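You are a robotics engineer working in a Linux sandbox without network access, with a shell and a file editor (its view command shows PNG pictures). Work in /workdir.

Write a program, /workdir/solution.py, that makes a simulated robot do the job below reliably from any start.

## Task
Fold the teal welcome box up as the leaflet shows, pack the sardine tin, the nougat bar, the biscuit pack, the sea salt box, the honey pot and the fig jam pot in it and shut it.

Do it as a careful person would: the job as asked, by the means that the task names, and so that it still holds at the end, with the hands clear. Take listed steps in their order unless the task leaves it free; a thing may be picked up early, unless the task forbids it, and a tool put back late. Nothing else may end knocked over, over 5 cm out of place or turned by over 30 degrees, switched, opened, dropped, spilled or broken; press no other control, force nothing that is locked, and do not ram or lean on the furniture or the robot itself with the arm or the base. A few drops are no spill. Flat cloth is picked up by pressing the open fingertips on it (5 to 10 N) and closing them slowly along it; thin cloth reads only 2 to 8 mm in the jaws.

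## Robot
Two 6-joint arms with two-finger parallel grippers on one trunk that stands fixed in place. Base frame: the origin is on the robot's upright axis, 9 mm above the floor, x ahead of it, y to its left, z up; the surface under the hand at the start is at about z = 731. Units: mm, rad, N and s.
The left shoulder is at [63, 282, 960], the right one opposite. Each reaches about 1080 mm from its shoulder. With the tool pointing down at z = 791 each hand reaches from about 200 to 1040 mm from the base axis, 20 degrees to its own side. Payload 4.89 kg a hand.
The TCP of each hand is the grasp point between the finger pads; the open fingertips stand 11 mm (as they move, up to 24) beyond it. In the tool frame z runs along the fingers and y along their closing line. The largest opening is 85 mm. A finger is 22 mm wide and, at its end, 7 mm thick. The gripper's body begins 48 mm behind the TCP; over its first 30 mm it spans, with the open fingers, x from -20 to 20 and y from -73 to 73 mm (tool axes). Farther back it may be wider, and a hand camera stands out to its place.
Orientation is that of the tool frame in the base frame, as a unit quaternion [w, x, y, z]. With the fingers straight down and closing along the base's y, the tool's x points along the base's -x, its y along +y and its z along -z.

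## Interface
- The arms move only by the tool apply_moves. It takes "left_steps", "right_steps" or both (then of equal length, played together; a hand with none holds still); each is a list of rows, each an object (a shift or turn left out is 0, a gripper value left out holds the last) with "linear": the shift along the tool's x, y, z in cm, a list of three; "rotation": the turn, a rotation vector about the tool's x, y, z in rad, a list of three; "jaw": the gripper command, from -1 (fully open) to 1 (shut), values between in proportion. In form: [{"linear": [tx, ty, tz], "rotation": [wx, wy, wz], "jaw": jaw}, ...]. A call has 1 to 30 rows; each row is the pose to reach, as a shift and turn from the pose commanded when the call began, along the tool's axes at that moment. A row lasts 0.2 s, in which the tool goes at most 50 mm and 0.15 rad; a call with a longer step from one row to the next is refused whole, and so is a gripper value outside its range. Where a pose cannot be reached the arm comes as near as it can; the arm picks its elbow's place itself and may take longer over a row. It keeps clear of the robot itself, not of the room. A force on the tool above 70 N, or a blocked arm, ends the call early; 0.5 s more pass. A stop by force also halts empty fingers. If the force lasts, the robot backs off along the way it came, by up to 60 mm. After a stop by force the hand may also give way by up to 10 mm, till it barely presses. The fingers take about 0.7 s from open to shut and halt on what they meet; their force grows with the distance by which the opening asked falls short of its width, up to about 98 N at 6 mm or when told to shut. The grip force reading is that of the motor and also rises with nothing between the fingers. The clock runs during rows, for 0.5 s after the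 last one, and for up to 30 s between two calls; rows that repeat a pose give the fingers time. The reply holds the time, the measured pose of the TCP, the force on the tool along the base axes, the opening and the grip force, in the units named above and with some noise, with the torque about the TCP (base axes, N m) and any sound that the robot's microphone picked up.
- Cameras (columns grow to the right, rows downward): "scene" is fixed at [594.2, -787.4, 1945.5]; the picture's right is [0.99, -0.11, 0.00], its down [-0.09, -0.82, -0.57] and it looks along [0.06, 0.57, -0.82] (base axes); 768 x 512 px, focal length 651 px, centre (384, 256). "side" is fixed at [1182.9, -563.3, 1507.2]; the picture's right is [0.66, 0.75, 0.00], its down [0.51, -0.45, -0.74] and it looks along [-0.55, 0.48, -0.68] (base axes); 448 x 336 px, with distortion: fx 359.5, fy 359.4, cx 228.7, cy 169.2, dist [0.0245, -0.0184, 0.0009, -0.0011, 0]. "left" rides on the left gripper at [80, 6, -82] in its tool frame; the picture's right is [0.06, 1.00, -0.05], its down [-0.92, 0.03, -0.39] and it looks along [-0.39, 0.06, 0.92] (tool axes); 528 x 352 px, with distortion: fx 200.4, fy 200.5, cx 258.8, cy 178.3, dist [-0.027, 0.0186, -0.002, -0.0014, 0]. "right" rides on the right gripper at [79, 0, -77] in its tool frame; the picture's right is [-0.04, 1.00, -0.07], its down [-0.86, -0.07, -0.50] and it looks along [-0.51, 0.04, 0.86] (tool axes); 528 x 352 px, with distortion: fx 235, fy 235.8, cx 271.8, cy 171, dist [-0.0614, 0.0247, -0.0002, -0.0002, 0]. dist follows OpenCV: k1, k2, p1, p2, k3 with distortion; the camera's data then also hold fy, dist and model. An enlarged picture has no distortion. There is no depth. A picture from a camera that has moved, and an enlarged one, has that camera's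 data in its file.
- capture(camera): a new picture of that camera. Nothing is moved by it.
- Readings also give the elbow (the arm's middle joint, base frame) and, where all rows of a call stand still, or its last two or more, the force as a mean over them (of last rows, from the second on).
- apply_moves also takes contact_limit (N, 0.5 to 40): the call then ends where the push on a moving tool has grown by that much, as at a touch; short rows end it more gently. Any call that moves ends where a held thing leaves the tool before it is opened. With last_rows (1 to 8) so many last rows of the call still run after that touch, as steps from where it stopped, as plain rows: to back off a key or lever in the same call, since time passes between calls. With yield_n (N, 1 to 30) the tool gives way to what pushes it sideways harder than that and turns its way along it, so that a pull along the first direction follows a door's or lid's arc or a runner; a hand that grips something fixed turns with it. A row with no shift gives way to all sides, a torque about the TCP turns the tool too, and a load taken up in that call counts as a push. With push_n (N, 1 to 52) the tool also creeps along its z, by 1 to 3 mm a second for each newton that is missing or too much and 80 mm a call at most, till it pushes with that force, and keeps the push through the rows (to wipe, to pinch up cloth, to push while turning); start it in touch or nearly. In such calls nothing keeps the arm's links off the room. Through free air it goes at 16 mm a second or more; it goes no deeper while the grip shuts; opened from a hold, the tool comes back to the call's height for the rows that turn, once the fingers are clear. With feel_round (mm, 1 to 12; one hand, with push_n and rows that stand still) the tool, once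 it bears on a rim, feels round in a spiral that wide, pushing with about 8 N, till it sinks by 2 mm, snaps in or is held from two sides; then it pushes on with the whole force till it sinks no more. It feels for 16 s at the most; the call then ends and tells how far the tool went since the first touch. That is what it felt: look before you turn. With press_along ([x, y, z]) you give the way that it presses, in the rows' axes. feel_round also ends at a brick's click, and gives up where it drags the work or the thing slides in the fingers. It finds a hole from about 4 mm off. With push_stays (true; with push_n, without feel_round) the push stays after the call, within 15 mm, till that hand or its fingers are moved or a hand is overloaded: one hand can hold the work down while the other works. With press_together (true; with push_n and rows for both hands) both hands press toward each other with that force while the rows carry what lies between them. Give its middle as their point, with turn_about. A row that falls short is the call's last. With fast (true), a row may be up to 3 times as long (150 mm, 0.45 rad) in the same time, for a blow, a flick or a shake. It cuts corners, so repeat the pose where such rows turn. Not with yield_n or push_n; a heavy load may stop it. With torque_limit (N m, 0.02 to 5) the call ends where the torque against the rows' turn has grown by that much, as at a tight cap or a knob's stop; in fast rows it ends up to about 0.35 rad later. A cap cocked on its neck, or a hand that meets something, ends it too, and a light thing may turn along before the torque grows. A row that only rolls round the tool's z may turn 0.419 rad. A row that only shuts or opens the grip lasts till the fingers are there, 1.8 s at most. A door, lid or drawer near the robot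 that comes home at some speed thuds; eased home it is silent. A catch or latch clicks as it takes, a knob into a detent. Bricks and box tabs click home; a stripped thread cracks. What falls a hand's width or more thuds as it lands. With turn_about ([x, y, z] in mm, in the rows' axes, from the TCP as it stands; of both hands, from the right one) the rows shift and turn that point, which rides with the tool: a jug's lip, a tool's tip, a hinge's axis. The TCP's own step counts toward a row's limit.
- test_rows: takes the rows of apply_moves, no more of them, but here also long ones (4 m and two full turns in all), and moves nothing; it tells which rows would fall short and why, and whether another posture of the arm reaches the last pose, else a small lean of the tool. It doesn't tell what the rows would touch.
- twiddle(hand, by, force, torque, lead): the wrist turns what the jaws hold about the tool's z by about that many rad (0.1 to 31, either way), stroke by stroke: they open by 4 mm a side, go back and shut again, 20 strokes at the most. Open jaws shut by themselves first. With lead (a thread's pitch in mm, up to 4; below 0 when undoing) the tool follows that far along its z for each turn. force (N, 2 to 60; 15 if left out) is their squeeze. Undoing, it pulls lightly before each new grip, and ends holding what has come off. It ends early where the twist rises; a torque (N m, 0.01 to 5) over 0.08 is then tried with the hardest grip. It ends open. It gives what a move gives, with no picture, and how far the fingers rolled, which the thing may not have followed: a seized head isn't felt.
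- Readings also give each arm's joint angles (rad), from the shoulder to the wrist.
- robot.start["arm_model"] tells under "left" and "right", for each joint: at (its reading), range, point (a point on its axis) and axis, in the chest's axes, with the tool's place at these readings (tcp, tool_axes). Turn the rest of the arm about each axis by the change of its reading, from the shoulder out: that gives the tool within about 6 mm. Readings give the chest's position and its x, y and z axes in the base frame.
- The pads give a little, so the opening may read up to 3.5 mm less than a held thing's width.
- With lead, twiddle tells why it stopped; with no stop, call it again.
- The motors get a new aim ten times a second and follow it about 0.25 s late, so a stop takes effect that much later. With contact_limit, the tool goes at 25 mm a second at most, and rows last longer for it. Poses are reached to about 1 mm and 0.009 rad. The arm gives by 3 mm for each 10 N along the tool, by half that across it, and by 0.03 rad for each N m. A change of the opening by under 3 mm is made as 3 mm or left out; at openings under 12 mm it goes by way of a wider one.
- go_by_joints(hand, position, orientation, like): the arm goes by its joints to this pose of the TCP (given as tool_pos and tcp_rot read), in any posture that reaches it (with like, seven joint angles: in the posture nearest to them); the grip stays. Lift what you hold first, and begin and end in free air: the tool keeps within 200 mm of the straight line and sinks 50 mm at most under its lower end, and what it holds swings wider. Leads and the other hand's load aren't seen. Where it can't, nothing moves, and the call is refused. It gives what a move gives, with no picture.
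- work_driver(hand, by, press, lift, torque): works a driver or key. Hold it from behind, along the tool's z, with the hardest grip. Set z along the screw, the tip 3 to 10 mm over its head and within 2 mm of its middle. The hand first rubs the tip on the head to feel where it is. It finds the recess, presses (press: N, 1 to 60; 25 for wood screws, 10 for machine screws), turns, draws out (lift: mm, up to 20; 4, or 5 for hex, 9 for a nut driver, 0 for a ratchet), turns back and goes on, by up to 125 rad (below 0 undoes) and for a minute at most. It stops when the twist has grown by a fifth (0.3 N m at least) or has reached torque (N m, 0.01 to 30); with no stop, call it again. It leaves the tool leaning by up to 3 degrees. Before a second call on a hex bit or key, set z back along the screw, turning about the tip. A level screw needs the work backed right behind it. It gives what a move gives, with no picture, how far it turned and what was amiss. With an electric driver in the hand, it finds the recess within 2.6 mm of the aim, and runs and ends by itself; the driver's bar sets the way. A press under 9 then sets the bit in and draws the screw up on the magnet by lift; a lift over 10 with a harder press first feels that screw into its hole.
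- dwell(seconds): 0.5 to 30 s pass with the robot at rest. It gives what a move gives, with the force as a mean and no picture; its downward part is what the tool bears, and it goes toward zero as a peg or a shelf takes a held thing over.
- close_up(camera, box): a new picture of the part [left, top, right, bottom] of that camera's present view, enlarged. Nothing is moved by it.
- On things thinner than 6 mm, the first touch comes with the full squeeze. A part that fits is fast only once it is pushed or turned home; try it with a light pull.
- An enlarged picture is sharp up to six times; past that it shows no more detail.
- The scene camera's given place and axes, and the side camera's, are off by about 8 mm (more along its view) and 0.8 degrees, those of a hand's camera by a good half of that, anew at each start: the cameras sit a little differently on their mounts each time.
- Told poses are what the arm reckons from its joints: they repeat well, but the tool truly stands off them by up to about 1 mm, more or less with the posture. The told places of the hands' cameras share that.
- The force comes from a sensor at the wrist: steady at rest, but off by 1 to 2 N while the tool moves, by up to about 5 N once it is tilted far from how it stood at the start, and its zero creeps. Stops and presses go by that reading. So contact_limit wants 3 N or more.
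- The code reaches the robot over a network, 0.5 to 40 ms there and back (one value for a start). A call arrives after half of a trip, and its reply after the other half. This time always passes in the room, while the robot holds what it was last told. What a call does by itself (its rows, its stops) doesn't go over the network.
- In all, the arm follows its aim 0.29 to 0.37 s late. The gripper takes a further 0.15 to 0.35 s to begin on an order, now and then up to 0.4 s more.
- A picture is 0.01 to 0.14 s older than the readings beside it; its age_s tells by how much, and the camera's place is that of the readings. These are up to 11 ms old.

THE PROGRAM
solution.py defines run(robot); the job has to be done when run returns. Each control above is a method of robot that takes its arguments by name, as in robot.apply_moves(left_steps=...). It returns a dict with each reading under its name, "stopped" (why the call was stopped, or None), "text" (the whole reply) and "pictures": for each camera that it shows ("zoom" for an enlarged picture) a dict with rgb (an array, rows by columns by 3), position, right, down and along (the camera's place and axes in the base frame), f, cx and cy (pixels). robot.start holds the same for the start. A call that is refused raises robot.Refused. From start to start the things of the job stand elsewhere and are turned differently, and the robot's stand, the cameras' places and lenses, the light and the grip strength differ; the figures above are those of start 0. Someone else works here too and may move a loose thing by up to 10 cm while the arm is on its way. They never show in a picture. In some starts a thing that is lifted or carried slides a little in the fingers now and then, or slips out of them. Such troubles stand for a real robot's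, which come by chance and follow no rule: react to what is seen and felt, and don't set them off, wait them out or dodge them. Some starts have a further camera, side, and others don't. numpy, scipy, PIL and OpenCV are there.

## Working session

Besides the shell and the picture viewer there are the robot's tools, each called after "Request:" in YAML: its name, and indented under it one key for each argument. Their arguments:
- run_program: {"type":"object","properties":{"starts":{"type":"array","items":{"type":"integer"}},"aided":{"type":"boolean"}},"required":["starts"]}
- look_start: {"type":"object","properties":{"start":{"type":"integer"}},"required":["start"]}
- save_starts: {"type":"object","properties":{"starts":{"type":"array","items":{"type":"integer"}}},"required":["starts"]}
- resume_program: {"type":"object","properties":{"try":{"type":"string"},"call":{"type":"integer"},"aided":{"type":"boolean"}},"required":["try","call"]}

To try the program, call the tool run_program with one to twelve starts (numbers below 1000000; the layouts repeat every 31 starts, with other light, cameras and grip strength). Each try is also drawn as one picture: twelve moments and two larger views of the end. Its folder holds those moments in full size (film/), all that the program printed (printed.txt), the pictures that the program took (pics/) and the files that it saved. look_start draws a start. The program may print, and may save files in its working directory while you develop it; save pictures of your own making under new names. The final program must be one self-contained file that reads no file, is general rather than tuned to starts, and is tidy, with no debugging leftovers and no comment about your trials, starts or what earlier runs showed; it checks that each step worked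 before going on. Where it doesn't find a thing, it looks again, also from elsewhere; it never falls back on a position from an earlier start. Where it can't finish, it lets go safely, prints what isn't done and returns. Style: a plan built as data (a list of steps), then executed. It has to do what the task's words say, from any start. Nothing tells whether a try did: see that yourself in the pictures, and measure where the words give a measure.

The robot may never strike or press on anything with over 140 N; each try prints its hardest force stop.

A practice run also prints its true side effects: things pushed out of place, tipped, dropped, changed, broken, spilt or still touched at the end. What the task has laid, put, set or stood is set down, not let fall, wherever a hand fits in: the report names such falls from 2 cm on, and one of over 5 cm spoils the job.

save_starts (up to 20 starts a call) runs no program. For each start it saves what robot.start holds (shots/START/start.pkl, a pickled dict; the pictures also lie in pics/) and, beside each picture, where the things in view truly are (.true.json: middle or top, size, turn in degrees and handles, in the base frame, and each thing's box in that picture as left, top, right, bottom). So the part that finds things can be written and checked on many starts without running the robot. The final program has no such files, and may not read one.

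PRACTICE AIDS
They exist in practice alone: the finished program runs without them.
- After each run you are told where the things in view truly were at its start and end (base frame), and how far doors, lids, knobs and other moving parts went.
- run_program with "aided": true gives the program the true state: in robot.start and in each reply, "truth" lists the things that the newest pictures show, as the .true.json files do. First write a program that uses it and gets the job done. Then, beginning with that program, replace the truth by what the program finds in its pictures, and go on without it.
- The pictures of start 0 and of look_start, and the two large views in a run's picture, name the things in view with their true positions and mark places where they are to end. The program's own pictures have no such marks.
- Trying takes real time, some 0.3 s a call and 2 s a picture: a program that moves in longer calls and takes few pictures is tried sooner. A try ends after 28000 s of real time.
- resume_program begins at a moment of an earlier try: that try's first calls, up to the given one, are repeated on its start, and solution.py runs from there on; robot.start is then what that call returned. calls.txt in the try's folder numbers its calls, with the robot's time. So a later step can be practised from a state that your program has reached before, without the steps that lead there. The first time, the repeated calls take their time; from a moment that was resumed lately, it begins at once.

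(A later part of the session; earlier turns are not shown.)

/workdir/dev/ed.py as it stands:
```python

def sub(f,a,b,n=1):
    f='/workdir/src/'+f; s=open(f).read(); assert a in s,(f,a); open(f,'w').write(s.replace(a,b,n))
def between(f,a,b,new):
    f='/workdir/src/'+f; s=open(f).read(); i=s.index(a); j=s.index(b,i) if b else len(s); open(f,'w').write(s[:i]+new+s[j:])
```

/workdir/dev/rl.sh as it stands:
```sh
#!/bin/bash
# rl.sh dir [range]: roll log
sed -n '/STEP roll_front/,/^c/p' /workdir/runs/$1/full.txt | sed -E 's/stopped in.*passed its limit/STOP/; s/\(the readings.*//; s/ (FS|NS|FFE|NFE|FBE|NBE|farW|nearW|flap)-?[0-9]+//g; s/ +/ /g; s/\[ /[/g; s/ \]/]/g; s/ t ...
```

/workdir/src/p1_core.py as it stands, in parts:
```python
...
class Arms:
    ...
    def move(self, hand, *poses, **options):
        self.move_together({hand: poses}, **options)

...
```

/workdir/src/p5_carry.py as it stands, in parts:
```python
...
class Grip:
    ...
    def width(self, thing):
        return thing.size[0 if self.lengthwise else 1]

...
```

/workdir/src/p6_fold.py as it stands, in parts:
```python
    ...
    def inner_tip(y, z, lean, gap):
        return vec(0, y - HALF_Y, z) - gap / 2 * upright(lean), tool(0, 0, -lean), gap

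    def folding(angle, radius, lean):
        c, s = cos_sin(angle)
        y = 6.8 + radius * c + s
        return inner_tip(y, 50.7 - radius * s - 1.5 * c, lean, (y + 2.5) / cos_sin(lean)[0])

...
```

```bash
cd /workdir; dev/rl.sh 066_start24 2,22; echo; dev/rl.sh 066_start19 4,50; grep '^c' runs/066_start19/full.txt | awk '{print $1,$3,$4,$NF}' | tr '\n' ';'
```

```text
 c177 l [-185 46] e [-0 0] F [0 0] w14.1/0 FW42 WT39 IW2
 c178 l [-154 52] e [0 0] F [0 -0] w46.7/0 FW43 WT39 IW2
 c179 l [-67 40] e [0 3] F [-1 4] w47.7/1 FW91 WT81 IW12
 c180 l [-69 34] e [-0 2] F [-1 4] w45.1/1 FW91 WT93 IW14
 c181 l [-70 32] e [0 5] F [-2 9] w38.1/2 FW91 WT98 IW18
 c182 l [-73 27] e [0 4] F [-1 7] w32.6/1 FW91 WT98 IW30
 c183 l [-74 26] e [1 3] F [1 5] w26.9/4 FW90 WT98 IW42
 c184 l [-71 24] e [-0 2] F [-0 3] w35.8/0 FW90 WT97 IW32
 c185 l [-67 18] e [0 1] F [-0 2] w44.5/1 FW90 WT97 IW31
 c186 l [-64 13] e [1 1] F [2 1] w47.7/1 FW90 WT96 IW32
 c187 l [-66 11] e [0 1] F [0 2] w43.2/2 FW89 WT97 IW38
 c189 l [-68 9] e [0 1] F [-1 2] w41.6/18 FW84 WT64 IW71
 c190 l [-70 8] e [-0 2] F [-5 2] w36.5/13 FW86 WT38 IW104
 c191 l [-72 7] e [-0 2] F [-4 4] w34.9/17 FW87 WT33 IW111
 c192 l [-72 7] e [0 3] F [-0 5] w32.6/24 FW88 WT20 IW125
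 c193 l [-72 6] e [2 2] F [3 2] w30.4/36 FW90 WT7 IW138
 c194 l [-73 5] e [3 1] F [7 2] w29.1/54 FW90 WT6 IW141
 c195 l [-71 9] e [0 -0] F [-1 -0] w55.7/1 FW74 WT32 IW79
 c196 l [-71 100] e [0 0] F [0 -1] w55.7/0 FW52 WT32 IW79
 c197 r [49 73] e [-1 -29] F [-0 1] w0.0/49 FW52 WT32 IW79
 c198 l [-169 149] e [0 -0] F [0 -0] w25.6/0 FW52 WT32 IW79

 c118 l [-67 40] e [-0 2] F [-4 7] w48.0/2 FW91 WT74 IW22
 c119 l [-68 33] e [0 2] F [-1 4] w43.9/1 FW91 WT87 IW19
 c120 l [-70 28] e [1 1] F [-1 5] w39.3/2 FW90 WT95 IW23
 c121 l [-71 25] e [2 2] F [0 5] w33.5/5 FW90 WT98 IW32
 c122 l [-74 24] e [1 1] F [0 4] w27.6/2 FW90 WT98 IW43
 c123 l [-70 23] e [0 0] F [-0 2] w36.4/1 FW90 WT96 IW35
 c124 l [-67 17] e [0 0] F [-0 2] w43.6/0 FW88 WT96 IW35
 c125 l [-65 12] e [0 0] F [0 1] w47.6/1 FW88 WT94 IW34
 c126 l [-66 10] e [-0 0] F [-1 0] w43.2/3 FW88 WT95 IW41
 c128 l [-68 7] e [0 -0] F [-1 0] w39.6/5 FW88 WT94 IW46
 c129 l [-70 6] e [0 0] F [-1 0] w36.0/4 FW88 WT96 IW50
 c130 l [-71 5] e [0 0] F [-2 2] w33.5/3 FW88 WT96 IW53
 c131 l [-73 4] e [0 0] F [-1 1] w30.0/3 FW89 WT97 IW57
 c132 l [-75 4] e [0 0] F [-0 -0] w26.8/4 FW89 WT97 IW62
 c133 l [-75 3] e [1 -0] F [2 0] w25.6/22 FW89 WT94 IW66
 c134 l [-76 4] e [2 0] F [4 -0] w23.1/32 FW89 WT88 IW76
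 c135 l [-78 4] e [2 0] F [3 -0] w19.2/32 FW89 WT78 IW90
 c136 l [-83 4] e [0 0] F [2 2] w10.8/12 FW90 WT70 IW108
 c137 l [-83 4] e [0 -0] F [-0 -0] w14.0/0 FW90 WT70 IW108
 c138 l [-76 60] e [-0 0] F [-0 -0] w0.0/50 FW90 WT70 IW108
 c139 l [-75 52] e [1 6] F [1 11] w0.0/49 FW90 WT70 IW108
 c140 l [-75 52] e [1 9] F [1 15] w0.0/49 FW90 WT70 IW108
 c141 l [-75 51] e [0 11] F [1 20] w0.0/49 FW90 WT70 IW108
 c142 l [-75 51] e [0 14] F [1 25] w0.0/50 FW90 WT70 IW108
 c143 l [-76 89] e [0 -0] F [-0 -0] w0.0/49 FW90 WT70 IW108
 c144 r [49 75] e [-0 -27] F [0 -0] w0.0/52 FW90 WT70 IW108
 c145 l [-169 150] e [0 0] F [-0 -1] w26.0/0 FW90 WT70 IW108
 c146 r [58 70] e [0 0] F [0 0] w0.0/52 FW90 WT70 IW108
 c150 r [50 16] e [-0 -0] F [0 0] w0.0/52 FW90 WT70 IW108
 c151 r [51 3] e [0 3] F [1 8] w0.0/52 WT70 IW108
 c152 r [51 2] e [-0 -1] F [9 49] w0.0/51 WT70 IW108
 c153 r [51 2] e [-2 0] F [2 51] w0.0/52 WT70 IW108
 c154 r [51 2] e [-0 -0] F [-0 50] w0.0/52 WT70 IW108
 c158 l [-184 46] e [0 0] F [-2 0] w14.0/0 FW90 WT70 IW108
 c159 l [-154 51] e [0 -0] F [-1 0] w46.8/0 FW90 WT70 IW108
 c160 l [-68 36] e [-0 -0] F [-3 1] w46.8/0 FW90 WT70 IW107
 c161 l [-69 31] e [0 -0] F [-0 0] w43.9/0 FW90 WT70 IW107
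 c162 l [-71 26] e [-0 -0] F [-1 0] w38.7/0 FW90 WT70 IW107
 c163 l [-73 23] e [0 -0] F [-1 -0] w32.8/0 FW90 WT70 IW107
 c164 l [-76 22] e [-0 -0] F [-0 1] w26.8/0 FW90 WT70 IW107
 c165 l [-72 23] e [-0 0] F [-0 0] w36.8/0 FW90 WT70 IW107
 c166 l [-67 17] e [0 0] F [-1 0] w43.9/0 FW90 WT70 IW107
 c167 l [-66 12] e [-0 -0] F [-1 0] w46.8/0 FW90 WT70 IW107
 c168 l [-67 10] e [-0 0] F [-2 0] w42.0/1 FW90 WT70 IW107
 c169 l [-69 8] e [-0 0] F [-1 0] w39.3/1 FW90 WT70 IW107
 c170 l [-71 6] e [-0 0] F [-3 1] w35.6/1 FW90 WT70 IW107
 c171 l [-72 4] e [-0 -0] F [-2 0] w32.8/1 FW90 WT70 IW107
c0 find_blank | e-0,1,-0;c21 make_room | e-0,1,-0;c22 near side e2,-1,-0;c48 draw_closer | e0,-1,-1;c58 far side e-1,1,0;c83 far front e0,-2,-1;c98 near front e0,-2,-1;c104 raise_front FW=43/44 e0,-1,-1;c115 roll_front | e-1,-0,-1;c182 far back e-1,2,-1;c198 near back e-1,2,-1;c204 raise_back BW=13/? e-1,2,-1;c212 take_lid | e-0,-0,-1;c226 far wing e1,-3,-1;c240 near wing e1,-4,-1;c248 fold_flap BW=16/? e-2,-1,0;c268 pack sardine e1,0,0;c305 pack nougat e-0,-1,1;c352 pack biscuit e-0,0,0;c391 pack sea e1,-1,0;c436 pack honey e1,0,1;c465 pack fig e2,-1,0;c510 shut_lid lid=98/90 e-0,1,-0;c533 push_back lid=98/90 e-1,-1,-0;
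```

```bash
cd /workdir && python3 - <<'E'
exec(open('/workdir/dev/ed.py').read())
between('p6_fold.py','    for point in ((15, 31, 27)','        if arms.width("left") > y + 8','''    # The fingertip folds the wall, slides toward its edge while it is slack, and leads it down to the floor.
    # The pad takes the edge over only then: on a flatter wall it would stick and jam it.
    for point in ((15, 31, 27), (30, 30, 24), (45, 29, 20), (56, 28, 17), (41, 33, 17), (39, 42, 15),
                  (46, 43, 10), (52, 43, 6), (58, 43, 3), (63, 43, 0)):
        arms.move("left", folding(*point), step=3, wait=1)
    for y, gap in ((28.5, 30), (24.5, 26), (20, 21.5), (16, 17.5), (12, 13.5), (6, 5.5)):
        arms.move("left", inner_tip(y, 4, 0, gap), step=8, wait=1)
''')
E
sed -n '/^def roll_front/,/^def hold_tray/p' src/p6_fold.py | sed -n '16,36p'; grep -n -B6 -A3 "passed its limit" runs/066_start29/full.txt | cut -c1-170 | sed 's/ \+/ /g'; grep -n STEP runs/066_start29/full.txt | head -20 | tr '\n' ';'
```

```text
    over = ((-30, 74), (-10, 78), (10, 75), (26, 66), (35, 57), (39, 49))
    arms.move("left", *(inner_tip(y, z, 30, 47) for y, z in over), step=7)
    # The fingertip folds the wall, slides toward its edge while it is slack, and leads it down to the floor.
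    # The pad takes the edge over only then: on a flatter wall it would stick and jam it.
    for point in ((15, 31, 27), (30, 30, 24), (45, 29, 20), (56, 28, 17), (41, 33, 17), (39, 42, 15),
                  (46, 43, 10), (52, 43, 6), (58, 43, 3), (63, 43, 0)):
        arms.move("left", folding(*point), step=3, wait=1)
    for y, gap in ((28.5, 30), (24.5, 26), (20, 21.5), (16, 17.5), (12, 13.5), (6, 5.5)):
        arms.move("left", inner_tip(y, 4, 0, gap), step=8, wait=1)
        if arms.width("left") > y + 8:
            arms.move("left", inner_tip(42, 10, 0, 55), step=8, wait=3)
            arms.move("left", inner_tip(42, 100, 0, 55), step=15)
            raise Trouble("the inner wall has jammed")
    arms.move("left", inner_tip(10, 5, 0, 14), wait=2)
    arms.travel("left", inner_tip(10, 60, 0, 0), 65)
    for z in (46, 43, 40, 37):
        if arms.clicks < 2:
            arms.move("left", inner_tip(10, z, 0, 0), step=3, wait=1)
    arms.move("left", inner_tip(10, 90, 0, 0), step=20)
    if arms.clicks < 2:
        raise Trouble("the inner wall's tabs did not click home")
149- c169 t314 l [ -0.4 -73.6 3.4] e [-0.4 -0.1 -0.6] F [-1.8 3.3 0.6] w29.6/2 FW89 WT97 IW57 FS90 FFE90 NS90 NFE90
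150- c171 t317 l [ -0.2 -74.9 2.2] e [-0.2 0.3 -1.8] F [-3.9 1.2 -4. ] w27.3/6 FW89 WT96 IW62 FS90 FFE90 NS90 NFE90
151- c172 t318 l [ -0.1 -76.2 2.3] e [-0.1 1. -1.7] F [-4. 2.2 0.3] w23.8/19 FW89 WT88 IW74 FS90 FFE90 NS90 NFE90
152- c173 t320 l [ -0.1 -78.1 2.4] e [-0.1 1.1 -1.6] F [-2.7 2.6 0.3] w20.3/15 FW89 WT82 IW85 FS90 FFE90 NS90 NFE90
153- c174 t322 l [ -0.1 -80.3 2.6] e [-0.1 0.9 -1.4] F [-4.7 3.6 -0.1] w16.0/15 FW89 WT73 IW99 FS90 FFE90 NS90 NFE90
154- c175 t324 l [ -0.4 -83.7 2.5] e [-0.4 0. -1.5] F [ 0.8 2.4 -4.7] w9.4/8 FW90 WT71 IW109 FS90 FFE90 NS90 NFE90
155: c176 t325 l [ -0.6 -83.7 3.5] e [-0.6 -0.2 -1.5] F [-0.1 0.6 0.1] w13.7/0 FW90 WT77 IW102 FS90 FFE90 NS90 NFE90 stopped in row 3 (right hand): the force on the 
156- c177 t327 r [ 0.1 50.1 103.6] e [ 0.7 -0.5 -1.2] F [-0.7 1.4 -1. ] w0.0/43 FW90 WT78 IW101 FS90 FFE90 NS90 NFE90
157- c178 t330 l [ -29.7 -169.8 148.1] e [ 0.3 0.2 -1.9] F [-0.9 0. 0.6] w25.7/0 FW90 WT78 IW101 FS90 FBE-33 NS90 NBE-28
158- c179 t331 r [-0.6 57.6 69.2] e [-0.6 -0.4 -0.8] F [ 0.2 0.9 -1. ] w0.0/43 FW90 WT78 IW101 FS90 FBE-33 NS90 NBE-28
1:STEP find_blank  after call 0;16:STEP map_table  after call 22;17:STEP make_room  after call 22;52:STEP fold_side near side after call 57;74:STEP draw_closer  after call 85;84:STEP fold_side far side after call 95;106:STEP fold_ear far front ear after call 120;118:STEP fold_ear near front ear after call 135;123:STEP raise_front  after call 141;134:STEP roll_front  after call 152;188:STEP fold_ear far back ear after call 214;201:STEP fold_ear near back ear after call 230;206:STEP raise_back  after call 236;213:STEP take_lid  after call 244;227:STEP fold_wing far wing after call 258;238:STEP fold_wing near wing after call 272;245:STEP fold_flap  after call 280;260:STEP pack sardine tin after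 call 298;291:STEP pack nougat bar after call 332;328:STEP pack biscuit pack after call 374;
```

```bash
cd /workdir && cat dev/lg.sh; dev/lg.sh 066_start8 'fold_side near' 60 | cut -c1-120 | head -70; grep '^c' runs/066_start8/full.txt | head -4
```

```text
#!/bin/bash
# lg.sh dir 'step' n [sed range]: compact move log
grep "STEP $2" -A$3 /workdir/runs/$1/full.txt | sed -E 's/stops so far.* N stopped/STOP/; s/stops so far.* N//; s/\(the readings.*//; s/ e \[[^]]*\]//; s/ (FW|WT|IW|FS|NS|FFE|NFE|FBE|NBE|farW|nearW|flap)-?[0-9]+//g; s/([0-9])\.[0-9]?([] ])/\1\2/g; s/ +/ /g; s/\[ /[/g; s/ \]/]/g; s/ t[0-9]+//' | cut -c1-130 | sed -n "${4:-1,\$}p"
STEP fold_side near side after call 68
 c69 l [-31 -170 151] F [-0 -0 -0] w26.0/0 
 c70 r [0 56 72] F [0 -1 0] w0.0/20 
 c72 r [-0 51 17] F [0 -1 -0] w0.0/20 
 c73 r [-0 50 4] F [1 -0 8] w0.0/20 
 c74 r [-0 50 3] F [12 7 48] w0.0/20 
 c75 r [-0 50 3] F [0 -0 49] w0.0/20 
 c77 l [164 -44 8] F [-0 -0 -0] w26.0/0 
 c78 l [159 -43 -0] F [10 -0 3] w26.4/0 
 c79 l [161 -44 2] F [19 -1 0] w26.0/0 
 c80 l [111 -44 38] F [-0 0 -0] w26.0/0 
 c81 l [107 -44 40] F [-0 -0 -0] w0.0/20 
 c82 l [73 -44 11] F [-0 -0 0] w0.0/20 
 c83 l [126 -44 35] F [-0 -0 -0] w0.0/20 
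 c84 l [62 -44 105] F [-0 -0 -0] w0.0/20 
 c86 l [164 -44 8] F [-0 -0 -0] w26.0/0 
 c87 l [159 -43 -0] F [12 0 4] w26.0/1 
 c88 l [162 -44 2] F [23 -1 4] w25.7/0 
 c89 l [110 -45 38] F [-0 -0 -0] w26.0/0 
 c90 l [107 -45 40] F [-0 -0 -0] w0.0/20 
 c91 l [72 -45 10] F [-0 -0 0] w0.0/20 
 c92 l [126 -45 35] F [-1 -0 -0] w0.0/20 
 c93 l [61 -44 105] F [-1 -0 -0] w0.0/21 
 c95 l [165 -44 7] F [-0 -0 0] w26.0/0 
 c96 l [159 -44 -0] F [11 -0 2] w26.4/1 
 c97 l [156 -46 3] F [10 -1 1] w26.0/0 
 c98 l [110 -45 38] F [-0 -0 -0] w26.0/0 
 c99 l [107 -45 40] F [-0 -0 -0] w0.0/20 
 c100 l [72 -45 11] F [-1 -0 0] w0.0/20 
 c101 l [125 -45 35] F [-1 -0 0] w0.0/20 
 c102 l [61 -45 106] F [-0 -0 -0] w0.0/20 
 c104 l [162 -44 3] F [-1 -0 -0] w26.0/0 
 c105 l [110 -45 38] F [-0 0 -0] w26.0/0 
 c106 l [107 -44 40] F [-0 -0 -0] w0.0/20 
 c107 l [72 -45 8] F [-0 -0 -0] w0.0/21 
 c108 l [125 -45 35] F [-0 -0 -0] w0.0/20 
 c109 l [61 -44 105] F [-0 -0 -0] w0.0/20 
 c111 r [2 50 75] F [-0 -0 -0] w0.0/20 
 c112 l [-29 -170 149] F [-0 0 -0] w26.0/0 
 c113 r [-0 57 70] F [0 -0 -0] w0.0/20 
 c115 r [0 52 16] F [-0 -0 -0] w0.0/20 
 c116 r [0 50 4] F [1 0 7] w0.0/20 
 c117 r [-0 50 3] F [11 7 48] w0.0/20 
 c118 r [-0 50 3] F [3 2 50] w0.0/20 
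 c119 r [-0 50 3] F [0 -1 49] w0.0/20 
 c121 l [160 -44 3] F [-0 -0 -0] w26.0/0 
 c122 l [108 -44 38] F [-1 -0 -0] w26.0/0 
 c123 l [105 -44 39] F [-0 0 -0] w0.0/20 
 c124 l [71 -44 9] F [-0 -0 -0] w0.0/20 
 c125 l [124 -44 34] F [-1 -0 -0] w0.0/20 
 c126 l [61 -44 104] F [-0 -0 -0] w0.0/20 
 c128 l [165 -43 8] F [-0 -0 -0] w26.0/0 
 c129 l [157 -43 -1] F [6 0 2] w26.0/0 
 c130 l [160 -44 2] F [22 -1 3] w26.0/0
 c131 l [108 -45 39] F [-0 -0 -0] w26.0/0
 c132 l [104 -44 40] F [-0 -0 -0] w0.0/20
 c133 l [70 -45 10] F [-0 -0 0] w0.0/20
 c134 l [123 -45 34] F [-1 -0 -0] w0.0/20
 c135 l [61 -45 105] F [-0 0 -0] w0.0/20
 c137 l [161 -45 4] F [-0 0 0] w26.0/0
 c138 l [108 -44 38] F [2 -0 1] w26.0/0
c0 t44 find_blank   |  e-1,1,0
c21 t123 make_room   |  e-1,1,0
c68 t260 near side NS=12/0 NS=12/1 NS=16/1 NS=16/1 NS=14/0 NS=17/3 NS~92/88 | NS88 NFE-36 NBE-36 e2,-1,-0
c152 t280 draw_closer   | NS88 NFE-36 e-0,-0,-0
```

```bash
cd /workdir && grep -E '^  c(77|78|79|86|87|88|95|96|97|128|129|130|137|138|139|140) ' runs/066_start8/full.txt | sed 's/ \+/ /g' | cut -c1-120; echo; for s in 0 29 19 5 22 16 24; do grep -A14 'STEP fold_side near' runs/066_start$s/full.txt | grep -E ' l \[1[56]' | tail -2| sed 's/ \+/ /g' | cut -c1-110; done; cat dev/show.py
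```

```text
 c77 t141 l [164. -44.9 8. ] e [-1. -0.7 -0. ] F [-0.3 -0.3 -0.1] w26.0/0 
 c78 t143 l [159.5 -43.7 -0.8] e [4.6 0.5 0.2] F [10.2 -0.4 3.9] w26.4/0 
 c79 t145 l [161.7 -44.5 2.6] e [ 7.2 0.5 -1. ] F [19.2 -1.9 0.9] w26.0/0 
 c86 t156 l [164.7 -44.7 8.2] e [-0.3 -0.5 0.2] F [-0.3 -0.3 -0.1] w26.0/0 
 c87 t158 l [159.6 -43.5 -0.8] e [4.7 0.7 0.2] F [12.2 0.7 4.8] w26.0/1 
 c88 t160 l [162. -44.7 2.5] e [ 8.5 0.1 -1.1] F [23.8 -1.2 4.8] w25.7/0 
 c95 t172 l [165. -44.1 7.7] e [ 0.1 0.1 -0.3] F [-0.9 -0.2 0.1] w26.0/0 
 c96 t173 l [159.7 -44.4 -0.4] e [ 4.7 -0.2 0.6] F [11.7 -0.5 2.7] w26.4/1 
 c97 t176 l [156.7 -46.1 3.7] e [ 4.2 -0.5 -0.2] F [10.9 -1. 1. ] w26.0/0 
 c128 t225 l [165.6 -43.4 8.1] e [0.7 0.8 0.1] F [-0.9 -0.5 -0.3] w26.0/0 
 c129 t226 l [157.6 -43.8 -1.1] e [ 2.6 0.4 -0.1] F [6.7 0.6 2.5] w26.0/0 
 c130 t229 l [160. -44.6 2.5] e [ 8.5 0.5 -0.8] F [22.3 -1.4 3.8] w26.0/0 NS1
 c137 t240 l [161.8 -45.3 4.4] e [ 0.2 -0.3 0.4] F [-0.7 0.2 0.1] w26.0/0 NS4
 c138 t242 l [108.8 -44.4 38.8] e [0.2 0.6 0.3] F [ 2.5 -0.4 1.6] w26.0/0 NS88
 c139 t244 l [106.3 -44.4 40. ] e [ 1.1 0.6 -0.5] F [ 3. -0.4 -0.5] w0.0/15 NS91
 c140 t245 l [ 70.5 -44.3 17.4] e [0.2 0.7 9.1] F [ 3.3 -0.7 14.7] w0.0/15 NS158 NFE-65 NBE-65

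 c33 t72 l [157. -43.8 0.4] e [2. 0.3 1.4] F [ 4.9 -0.7 5.1] w26.0/0 
 c34 t74 l [156.1 -45.4 3.4] e [ 4.1 -0.3 -1.3] F [11.3 1. 1. ] w25.5/0 NS7
 c68 t131 l [156.6 -43.9 -0.6] e [1.7 0.3 0.4] F [5.5 0.2 2.3] w26.1/0 
 c69 t134 l [155.4 -45.2 2.7] e [ 3.8 0.1 -1. ] F [11.2 -0.3 0.6] w26.1/0 NS7
 c32 t82 l [155.9 -43.8 -0.8] e [0.9 0.4 0.2] F [ 2.8 -2.1 0.3] w26.0/0 
 c33 t84 l [155.2 -44.4 1.7] e [ 4.4 0.7 -1.9] F [11.3 -0.9 -0.7] w26.0/0 NS6
 c32 t72 l [157.5 -44.3 0.4] e [ 2.6 -0.1 1.4] F [ 8.3 -0.9 4.1] w25.9/0 
 c33 t74 l [156.8 -45.8 3.2] e [ 4.2 -0.2 -1.6] F [10.8 -1.2 -0.7] w25.9/0 NS7
 c34 t74 l [157.4 -44. 0.7] e [2.5 0.2 1.7] F [ 8.7 -0.4 6.7] w26.1/0 
 c35 t77 l [155.6 -45.4 3.7] e [ 3.2 -0.1 -1.4] F [ 9. -1.3 0.6] w26.1/0 NS7
 c79 t158 l [157.8 -42.7 0.9] e [2.8 1.5 1.9] F [ 8.9 -0.2 7.4] w25.8/0 
 c80 t161 l [156.4 -43.1 3.7] e [ 3.7 0.9 -1.5] F [10.3 -0.7 2.4] w25.8/0 NS7
 c102 t202 l [156.9 -44.1 -1.5] e [ 1.9 0.1 -0.5] F [ 4.5 0. -0.8] w25.9/0 
 c103 t204 l [155.9 -44.9 0.5] e [ 4. 0.5 -2.3] F [ 8.8 0.2 -1.9] w25.9/0 NS6
import sys; sys.path.insert(0,'/workdir/dev')
from off import *
# usage: show.py dir tagprefix[,tagprefix] [cols] [max]
ims=[]
for d in sys.argv[1].split(','):
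    L=pickle.load(open(f'/workdir/runs/{d}/log.pkl','rb'))['shots']
    sel=[(i,h) for i,h in enumerate(L) if h['tag'].startswith(tuple(sys.argv[2].split(','))) or str(i) in sys.argv[2].split(',')]
    if len(sys.argv)>4: sel=eval('sel[%s]'%sys.argv[4])
    for i,h in sel:
        im=cv2.imdecode(h['pic']['rgb'],1)
        if h['camera']=='scene':
            p=dict(h['pic']); p['rgb']=im; v=View('scene',p,[],h['errors']['scene']); c=v.project(Frame(*h['frame']).to_base((0,50,50))).astype(int)
            c=np.clip(c,(132,88),(768-132,512-88)); im=cv2.resize(im[c[1]-88:c[1]+88,c[0]-132:c[0]+132],(528,352),interpolation=cv2.INTER_CUBIC)
        im=cv2.resize(im,(444,296),interpolation=cv2.INTER_AREA); cv2.putText(im,'%d %s'%(i,h['tag']),(3,14),0,.5,(255,255,0)); ims.append(im)
        print(i,h['camera'],h['tag'],' '.join('%s%.0f'%(''.join(w[0] for w in n.split()[3:]).upper(),h['T'][n]['now']) for n in h['fresh'] if 'now' in h['T'][n]), 'BOX' if 'teal welcome box' in h['fresh'] else '')
save(ims,int(sys.argv[3]) if len(sys.argv)>3 else 3)
```

```bash
cd /workdir && cat src/p2_box.py
```

```text
# ---------------------------------------------------------------------------------- the box

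HALF_X, HALF_Y, LID_HALF = 96.5, 86.5, 92.0
WALL, LID, FLAP, CARD = 49.1, 163.0, 40.2, 3.0
SIDE_EDGE, FRONT_EDGE, FLAP_EDGE, EAR_HINGE = 145.6, -189.3, 338.8, 83.3


def blank_panels():
    """Each panel's parent, the way it extends from its crease, and its outline, beginning on the crease."""
    def mirrored(*corners):
        return np.array([*corners, *((-x, y) for x, y in corners[::-1])])

    panels = {"floor": (None, Y, mirrored((HALF_X, -HALF_Y), (HALF_X, HALF_Y))),
              "front wall": ("floor", -Y, mirrored((98, -HALF_Y), (98, -135.7))),
              "wall top": ("front wall", -Y, mirrored((93.5, -135.7), (93.5, -142.5))),
              "inner wall": ("wall top", -Y, mirrored((93.5, -142.5), (90.5, FRONT_EDGE))),
              "back wall": ("floor", Y, mirrored((HALF_X, HALF_Y), (HALF_X, 135.6))),
              "lid": ("back wall", Y, mirrored((LID_HALF, 135.6), (LID_HALF, 298.6))),
              "flap": ("lid", Y, mirrored((86.5, 298.6), (75.5, FLAP_EDGE)))}
    for name, sign in (("far", -1), ("near", 1)):
        def outline(*corners):
            return np.array(corners) * (sign, 1)

        side = name + " side"
        panels[side] = "floor", sign * X, outline((HALF_X, -EAR_HINGE), (SIDE_EDGE, -EAR_HINGE),
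                                                  (SIDE_EDGE, EAR_HINGE), (HALF_X, EAR_HINGE))
        for ear, end, tip in ((" front ear", -1, 142), (" back ear", 1, 139)):
            panels[name + ear] = side, end * Y, (1, end) * outline(
                (100, EAR_HINGE), (144, EAR_HINGE), (144, tip - 19), (134, tip), (100, tip))
        panels[name + " wing"] = "lid", sign * X, outline(
            (LID_HALF, 140), (106, 147), (120, 163), (132, 187), (132, 274), (LID_HALF, 291))
    return panels


PANELS = blank_panels()
LOCKED = ("far side", "near side", "far front ear", "near front ear", "front wall", "wall top", "inner wall")


def panel_poses(frame, angles):
    """For each panel, the rotation and shift that take the flat blank's points into the base frame."""
    poses = {None: (frame.rot, frame.origin)}
    for name, (parent, way, outline) in PANELS.items():
        rot, shift = poses[parent]
        crease, fold = vec(*outline[0], CARD / 2), turn(np.cross(way, Z), angles[name])
        poses[name] = rot @ fold, shift + rot @ (crease - fold @ crease)
    del poses[None]
    return poses


def panel_solids(frame, angles):
    return {name: prism(PANELS[name][2], 0, CARD, *pose) for name, pose in panel_poses(frame, angles).items()}


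def lid_slope(angles):
    """The angle at which the open lid's end is seen from the back wall's crease."""
    return angles["back wall"] + 0.8 * angles["lid"]


def hanging_on(panel):
    """The panel and all that turn with it."""
    return [panel] + [name for child in PANELS if PANELS[child][0] == panel for name in hanging_on(child)]


# ---------------------------------------------------------------------------------- seeing the box

def sample(image, pixels):
    """The image's values at these pixels; NaN outside it."""
    flat = pixels.reshape(-1, 2).astype(np.float32)
    grid = np.resize(flat, (len(flat) // 1024 + 1, 1024, 2))
    values = cv2.remap(image, grid, None, cv2.INTER_LINEAR, borderValue=(np.nan,) * 4)
    return values.reshape(-1, *image.shape[2:])[:len(flat)].reshape(*pixels.shape[:-1], *image.shape[2:])


def without_print(paint, size):
    return cv2.morphologyEx(paint, cv2.MORPH_CLOSE, cv2.getStructuringElement(cv2.MORPH_ELLIPSE, (int(size) | 1,) * 2))


def mean_of_seen(values):
    return np.nansum(values, 0) / np.maximum(np.isfinite(values).sum(0), 1)


class View:
    """One picture, with its camera's place and the hands that may hide parts of it."""

    def __init__(self, camera, picture, hands, error):
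        self.camera, self.hands = camera, hands
        self.rgb = picture["rgb"].astype(np.float32)
        self.told = vec(*picture["position"]), np.column_stack([picture[key] for key in ("right", "down", "along")])
        self.focal = vec(picture["f"], picture.get("fy", picture["f"]))
        self.centre = vec(picture["cx"], picture["cy"]) - 0.5
        self.dist = vec(*picture.get("dist", np.zeros(5)))
        self.correct(error)
        red, green, blue = cv2.split(cv2.GaussianBlur(self.rgb, (0, 0), 0.6))
        self.cool = (green + blue) / 2 - red
        self.teal = ramp(self.cool / (red + green + blue + 15), 0.03, 0.14) * ramp(
            abs(green - blue) / (green + blue + 15), 0.21, 0.14)
        self.colours = {}

    def correct(self, error):
        place, axes = self.told
        self.place, self.axes = place + axes @ error[:3], axes @ turn(error[3:], 1)

    def project(self, points):
        x, y, depth = np.moveaxis((points - self.place) @ self.axes, -1, 0)
        x, y = x / np.maximum(depth, 1), y / np.maximum(depth, 1)
        k1, k2, p1, p2, k3 = self.dist
        r2 = np.minimum(x * x + y * y, 2.8)
        scale = 1 + r2 * (k1 + r2 * (k2 + r2 * k3)) + 2 * np.clip(p1 * y + p2 * x, -0.01, 0.01)
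        return self.centre + self.focal * np.stack([x * scale + p2 * r2, y * scale + p1 * r2], -1)

    def rays(self, pixels):
        plain = cv2.undistortPoints(((pixels - self.centre) / self.focal).reshape(-1, 1, 2), np.eye(3), self.dist)
        return raised(plain[:, 0], 1) @ self.axes.T

    def hidden(self, points):
        """Which points lie behind a hand."""
        depth = cast(self.place, points.reshape(-1, 3) - self.place, self.hands)[0]
        return depth.reshape(points.shape[:-1]) < 1

    def without_hands(self, image):
        """The image with NaN where a hand is in the way."""
        pixels = np.stack(np.meshgrid(*(np.arange(4, size, 8) for size in image.shape[::-1])), -1)
        covered = np.isfinite(cast(self.place, self.rays(pixels), self.hands)[0]).reshape(pixels.shape[:2])
        return np.where(cv2.resize(covered.astype(np.uint8), image.shape[::-1]), np.nan, image)


def find_edges(view, frame, angles, reach):
    """Match the box's expected outline with the edges of teal in the picture, up to `reach` pixels away.

    Returns {panel: (flat points, pixels found, outward normals)} and the number of points tried.
    """
    solids = list(panel_solids(frame, angles).values())
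    steps = np.arange(-reach - 2, reach + 2.1, 0.5)
    matches, tried = {}, 0
    for name, (rot, shift) in panel_poses(frame, angles).items():
        flat, outward = rim_points(PANELS[name][2], 6)
        flat = raised(flat, CARD * ((view.place - shift) @ rot[:, 2] > 0))
        points = flat @ rot.T + shift
        pixels = view.project(points)
        along = view.project(points + np.cross(Z, raised(outward, 0)) @ rot.T) - pixels
        normals = unit(along[:, ::-1] * (1, -1))
        normals *= np.sign(np.sum(normals * (view.project(points + raised(outward, 0) @ rot.T) - pixels), 1))[:, None]
        profile = pixels[:, None] + steps[:, None] * normals[:, None]
        cool, teal = sample(view.cool, profile), sample(view.teal, profile)
        usable = np.isfinite(cool).all(1) & ~view.hidden(points)
        for offset in (-4, -1.5, 1.5, 4):
            usable &= cast(view.place, view.rays(pixels + offset * normals), solids)[1] == (offset < 0)
        fall = np.nan_to_num(cool[:, 3:-5] - cool[:, 5:-3])
        fits = (teal[:, :-8] > 0.6) & (teal[:, 8:] < 0.4)
        best = np.argmax(fall * fits * (1 - 0.4 * abs(steps[4:-4]) / reach), 1)
        weight = np.maximum(fall, 0) ** 2 * (abs(np.arange(fall.shape[1]) - best[:, None]) <= 3) + 1e-9
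        found = pixels + normals * (weight @ steps[4:-4] / weight.sum(1))[:, None]
        keep = usable & fits[np.arange(len(best)), best]
        matches[name] = flat[keep], found[keep], normals[keep]
        tried += usable.sum()
    return matches, tried


class Eyes:
    """Keeps the box frame and the panels' angles in line with the pictures."""

    def __init__(self, arms, angles):
        self.arms, self.angles = arms, angles
        self.errors = {camera: np.zeros(6) for camera in (*HANDS, "scene")}

    def look(self, camera):
        picture = self.arms.robot.capture(camera=camera)["pictures"][camera]
        return View(camera, picture, self.arms.solids(), self.errors[camera])

    def search(self, views, span, span_yaw):
        """Shift the box to where the most of it falls on teal, from coarse to fine."""
        poses = panel_poses(Frame(np.zeros(3), 0), self.angles)
        teals, points = [view.without_hands(view.teal) for view in views], []
        for name, (rot, shift) in poses.items():
            flat, outward = rim_points(PANELS[name][2], 35)
            points.extend(raised(flat - 4 * outward, CARD) @ rot.T + shift)
        while span > 8:
            frame = self.arms.frame
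            shifts = raised(np.array(list(product(np.linspace(-span, span, 17), repeat=2))), 0)
            yaws = frame.yaw + np.linspace(-span_yaw, span_yaw, 11)
            placed = np.array([Frame(frame.origin, yaw).to_base(points) + shifts[:, None] for yaw in yaws])
            score = mean_of_seen([sample(teal, view.project(placed)) for view, teal in zip(views, teals)]).mean(-1)
            i, j = np.unravel_index(score.argmax(), score.shape)
            self.arms.frame = Frame(frame.origin + shifts[j], yaws[i])
            span, span_yaw = span / 4, span_yaw / 3

    def fit(self, views, height_doubt=0.0, cameras=(), reaches=(12, 6, 3)):
        """Fit the box's outline to the views, along with the errors of the given cameras' mounts.

        Returns for each view how many points of the outline were found where they belong, and of how many.
        """
        frame, angles, errors = self.arms.frame, dict(self.angles), dict(self.errors)
        loose = [name for name, angle in angles.items() if angle not in (0, 90)]
        doubt = vec(30, 30, 8, height_doubt, *[5] * len(loose), *[4, 4, 7, 0.6, 0.6, 0.6] * len(cameras))

        def adopt(scaled):
            change = scaled * doubt
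            self.arms.frame = frame.moved(*change[:4])
            self.angles.update({name: angles[name] + step for name, step in zip(loose, change[4:])})
            for camera, step in zip(cameras, change[4 + len(loose):].reshape(-1, 6)):
                self.errors[camera] = errors[camera] + step
            for view in views:
                view.correct(self.errors[view.camera])

        def misses(scaled):
            adopt(scaled)
            poses = panel_poses(self.arms.frame, self.angles)
            parts = []
            for view, match in zip(views, matches):
                points = np.vstack([flat @ poses[name][0].T + poses[name][1] for name, (flat, _, _) in match.items()])
                _, found, normals = map(np.vstack, zip(*match.values()))
                parts.append(np.sum((view.project(points) - found) * normals, 1))
            return parts

        scaled = np.zeros(len(doubt))
        for reach in reaches:
            matches, tried = zip(*(find_edges(view, self.arms.frame, self.angles, reach) for view in views))
            scaled = least_squares(lambda scaled: np.concatenate([*misses(scaled), 0.7 * scaled]), scaled,
                                   bounds=(-4, 4), loss="cauchy", f_scale=reach / 4, max_nfev=15).x
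            good = [np.sum(abs(part) < 1.3) for part in misses(scaled)]
        return np.array(good), np.maximum(tried, 20)

    def track_box(self, hand):
        """Find the box again from where the hand is; if it has moved far, search for it."""
        frame, angles = self.arms.frame, dict(self.angles)
        views = []
        for cameras, span in (((hand,), 0), (("scene", OTHER[hand]), 0), ((), 120), ((), 360)):
            views += map(self.look, cameras)
            self.search(views, span, 30)
            found, tried = self.fit(views, reaches=(16, 10, 6, 3) if span else (12, 6, 3))
            self.angles.update(angles)
            if max(found / tried) > 0.6 and found.sum() > 0.4 * tried.sum():
                return
            self.arms.frame = frame
        raise Trouble("the box is not seen clearly")

    def agreement(self, view, panel, choices):
        """How well the picture agrees with each choice of angles for a panel and those that hang on it."""
        frame, moving = self.arms.frame, hanging_on(panel)
        region = np.zeros(view.teal.shape, np.uint8)
        for choice in choices:
            poses = panel_poses(frame, {**self.angles, **choice})
            for name in moving:
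                corners = view.project(raised(PANELS[name][2], CARD / 2) @ poses[name][0].T + poses[name][1])
                cv2.fillConvexPoly(region, np.clip(corners, -2000, 2000).astype(np.int32), 1)
        pixels = np.argwhere(cv2.dilate(region, np.ones((7, 7))))[:, ::-1]
        pixels = pixels[np.random.default_rng(0).permutation(len(pixels))[:9000]]
        rays, seen = view.rays(pixels), view.teal[pixels[:, 1], pixels[:, 0]] - 0.6
        others = [solid for name, solid in panel_solids(frame, self.angles).items() if name not in moving]
        depth, teal = cast(view.place, rays, others)
        hands = cast(view.place, rays, view.hands)[0]
        scores = []
        for choice in choices:
            solids = panel_solids(frame, {**self.angles, **choice})
            own_depth, own_teal = cast(view.place, rays, [solids[name] for name in moving])
            scores.append(seen @ (np.where(own_depth < depth, own_teal, teal) & np.isinf(hands)))
        return np.array(scores)

    def choose(self, view, panel, ranges):
        """Adopt the mix of angles from these ranges that agrees best with the picture."""
        choices = [dict(zip(ranges, angles)) for angles in product(*ranges.values())]
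        self.angles.update(choices[self.agreement(view, panel, choices).argmax()])

    def measure_angle(self, hand, panel):
        """A panel's angle: by its brown cut edge where that shows against the card, else by its outline."""
        view, angles = self.look(hand), np.arange(0.5, 125, 1.5)
        flat, outward = rim_points(PANELS[panel][2], 2)
        edge = raised(flat[outward @ PANELS[panel][1][:2] > 0.99], CARD / 2)
        poses = [panel_poses(self.arms.frame, {**self.angles, panel: angle})[panel] for angle in angles]
        stripes = view.without_hands(without_print(view.teal, 13) - view.teal)
        brown = np.array([np.nan_to_num(sample(stripes, view.project(edge @ rot.T + shift))).mean() for rot, shift in poses])
        if brown.max() > 0.6:
            self.angles[panel] = angles[np.convolve(brown, np.ones(3), "same").argmax()]
        else:
            self.choose(view, panel, {panel: angles})
        return self.angles[panel]

    def measure_front(self, hand):
        self.choose(self.look(hand), "front wall", {"front wall": range(1, 95, 7), "wall top": range(1, 50, 15)})
        return self.angles["front wall"]

    def measure_lid(self, hand):
        self.choose(self.look(hand), "back wall", {"back wall": range(1, 50, 3), "lid": range(-3, 50, 4)})
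        return lid_slope(self.angles)

    def lid_is_shut(self, hand):
        view = self.look(hand)
        self.angles.update(dict.fromkeys(hanging_on("back wall"), 90.0))
        self.choose(view, "lid", {"lid": np.arange(60, 99, 1.0), "flap": (90, 40)})
        return self.angles["lid"] > 87 and self.angles["flap"] == 90
```

```bash
cd /workdir && python3 dev/show.py 066_start8 'fold_side near' 3 2:11 | cut -c1-80
```

```text
15 left fold_side near side BW0 LBE0 RBE0 LS0 RS0 RFE-0 FW-0 L-0 BOX
16 left fold_side near side BW0 RBE0 LBE0 RS1 LS0 RFE-0 FW0 L-0 BOX
17 left fold_side near side BW0 RBE0 LBE0 RS1 LS0 RFE0 FW0 L-0 BOX
18 left fold_side near side BW0 RBE0 LBE0 RS1 LS0 RFE0 FW0 L-0 BOX
19 left fold_side near side BW0 LBE0 RBE0 LS0 RS1 IW-0 L-0 WT-0 BOX
20 left fold_side near side BW0 RBE0 LBE0 RS1 LS0 L-0 FW0 IW-0 BOX
21 left fold_side near side BW0 RBE0 LBE0 RS0 LS0 RFE0 FW0 L-0 BOX
22 left fold_side near side BW0 RBE0 LBE0 RS3 LS0 RFE0 FW0 L-0 BOX
23 left fold_side near side BW0 RS88 RBE-36 RFE-36 LBE0 LS0 FW0 L-0 BOX
```

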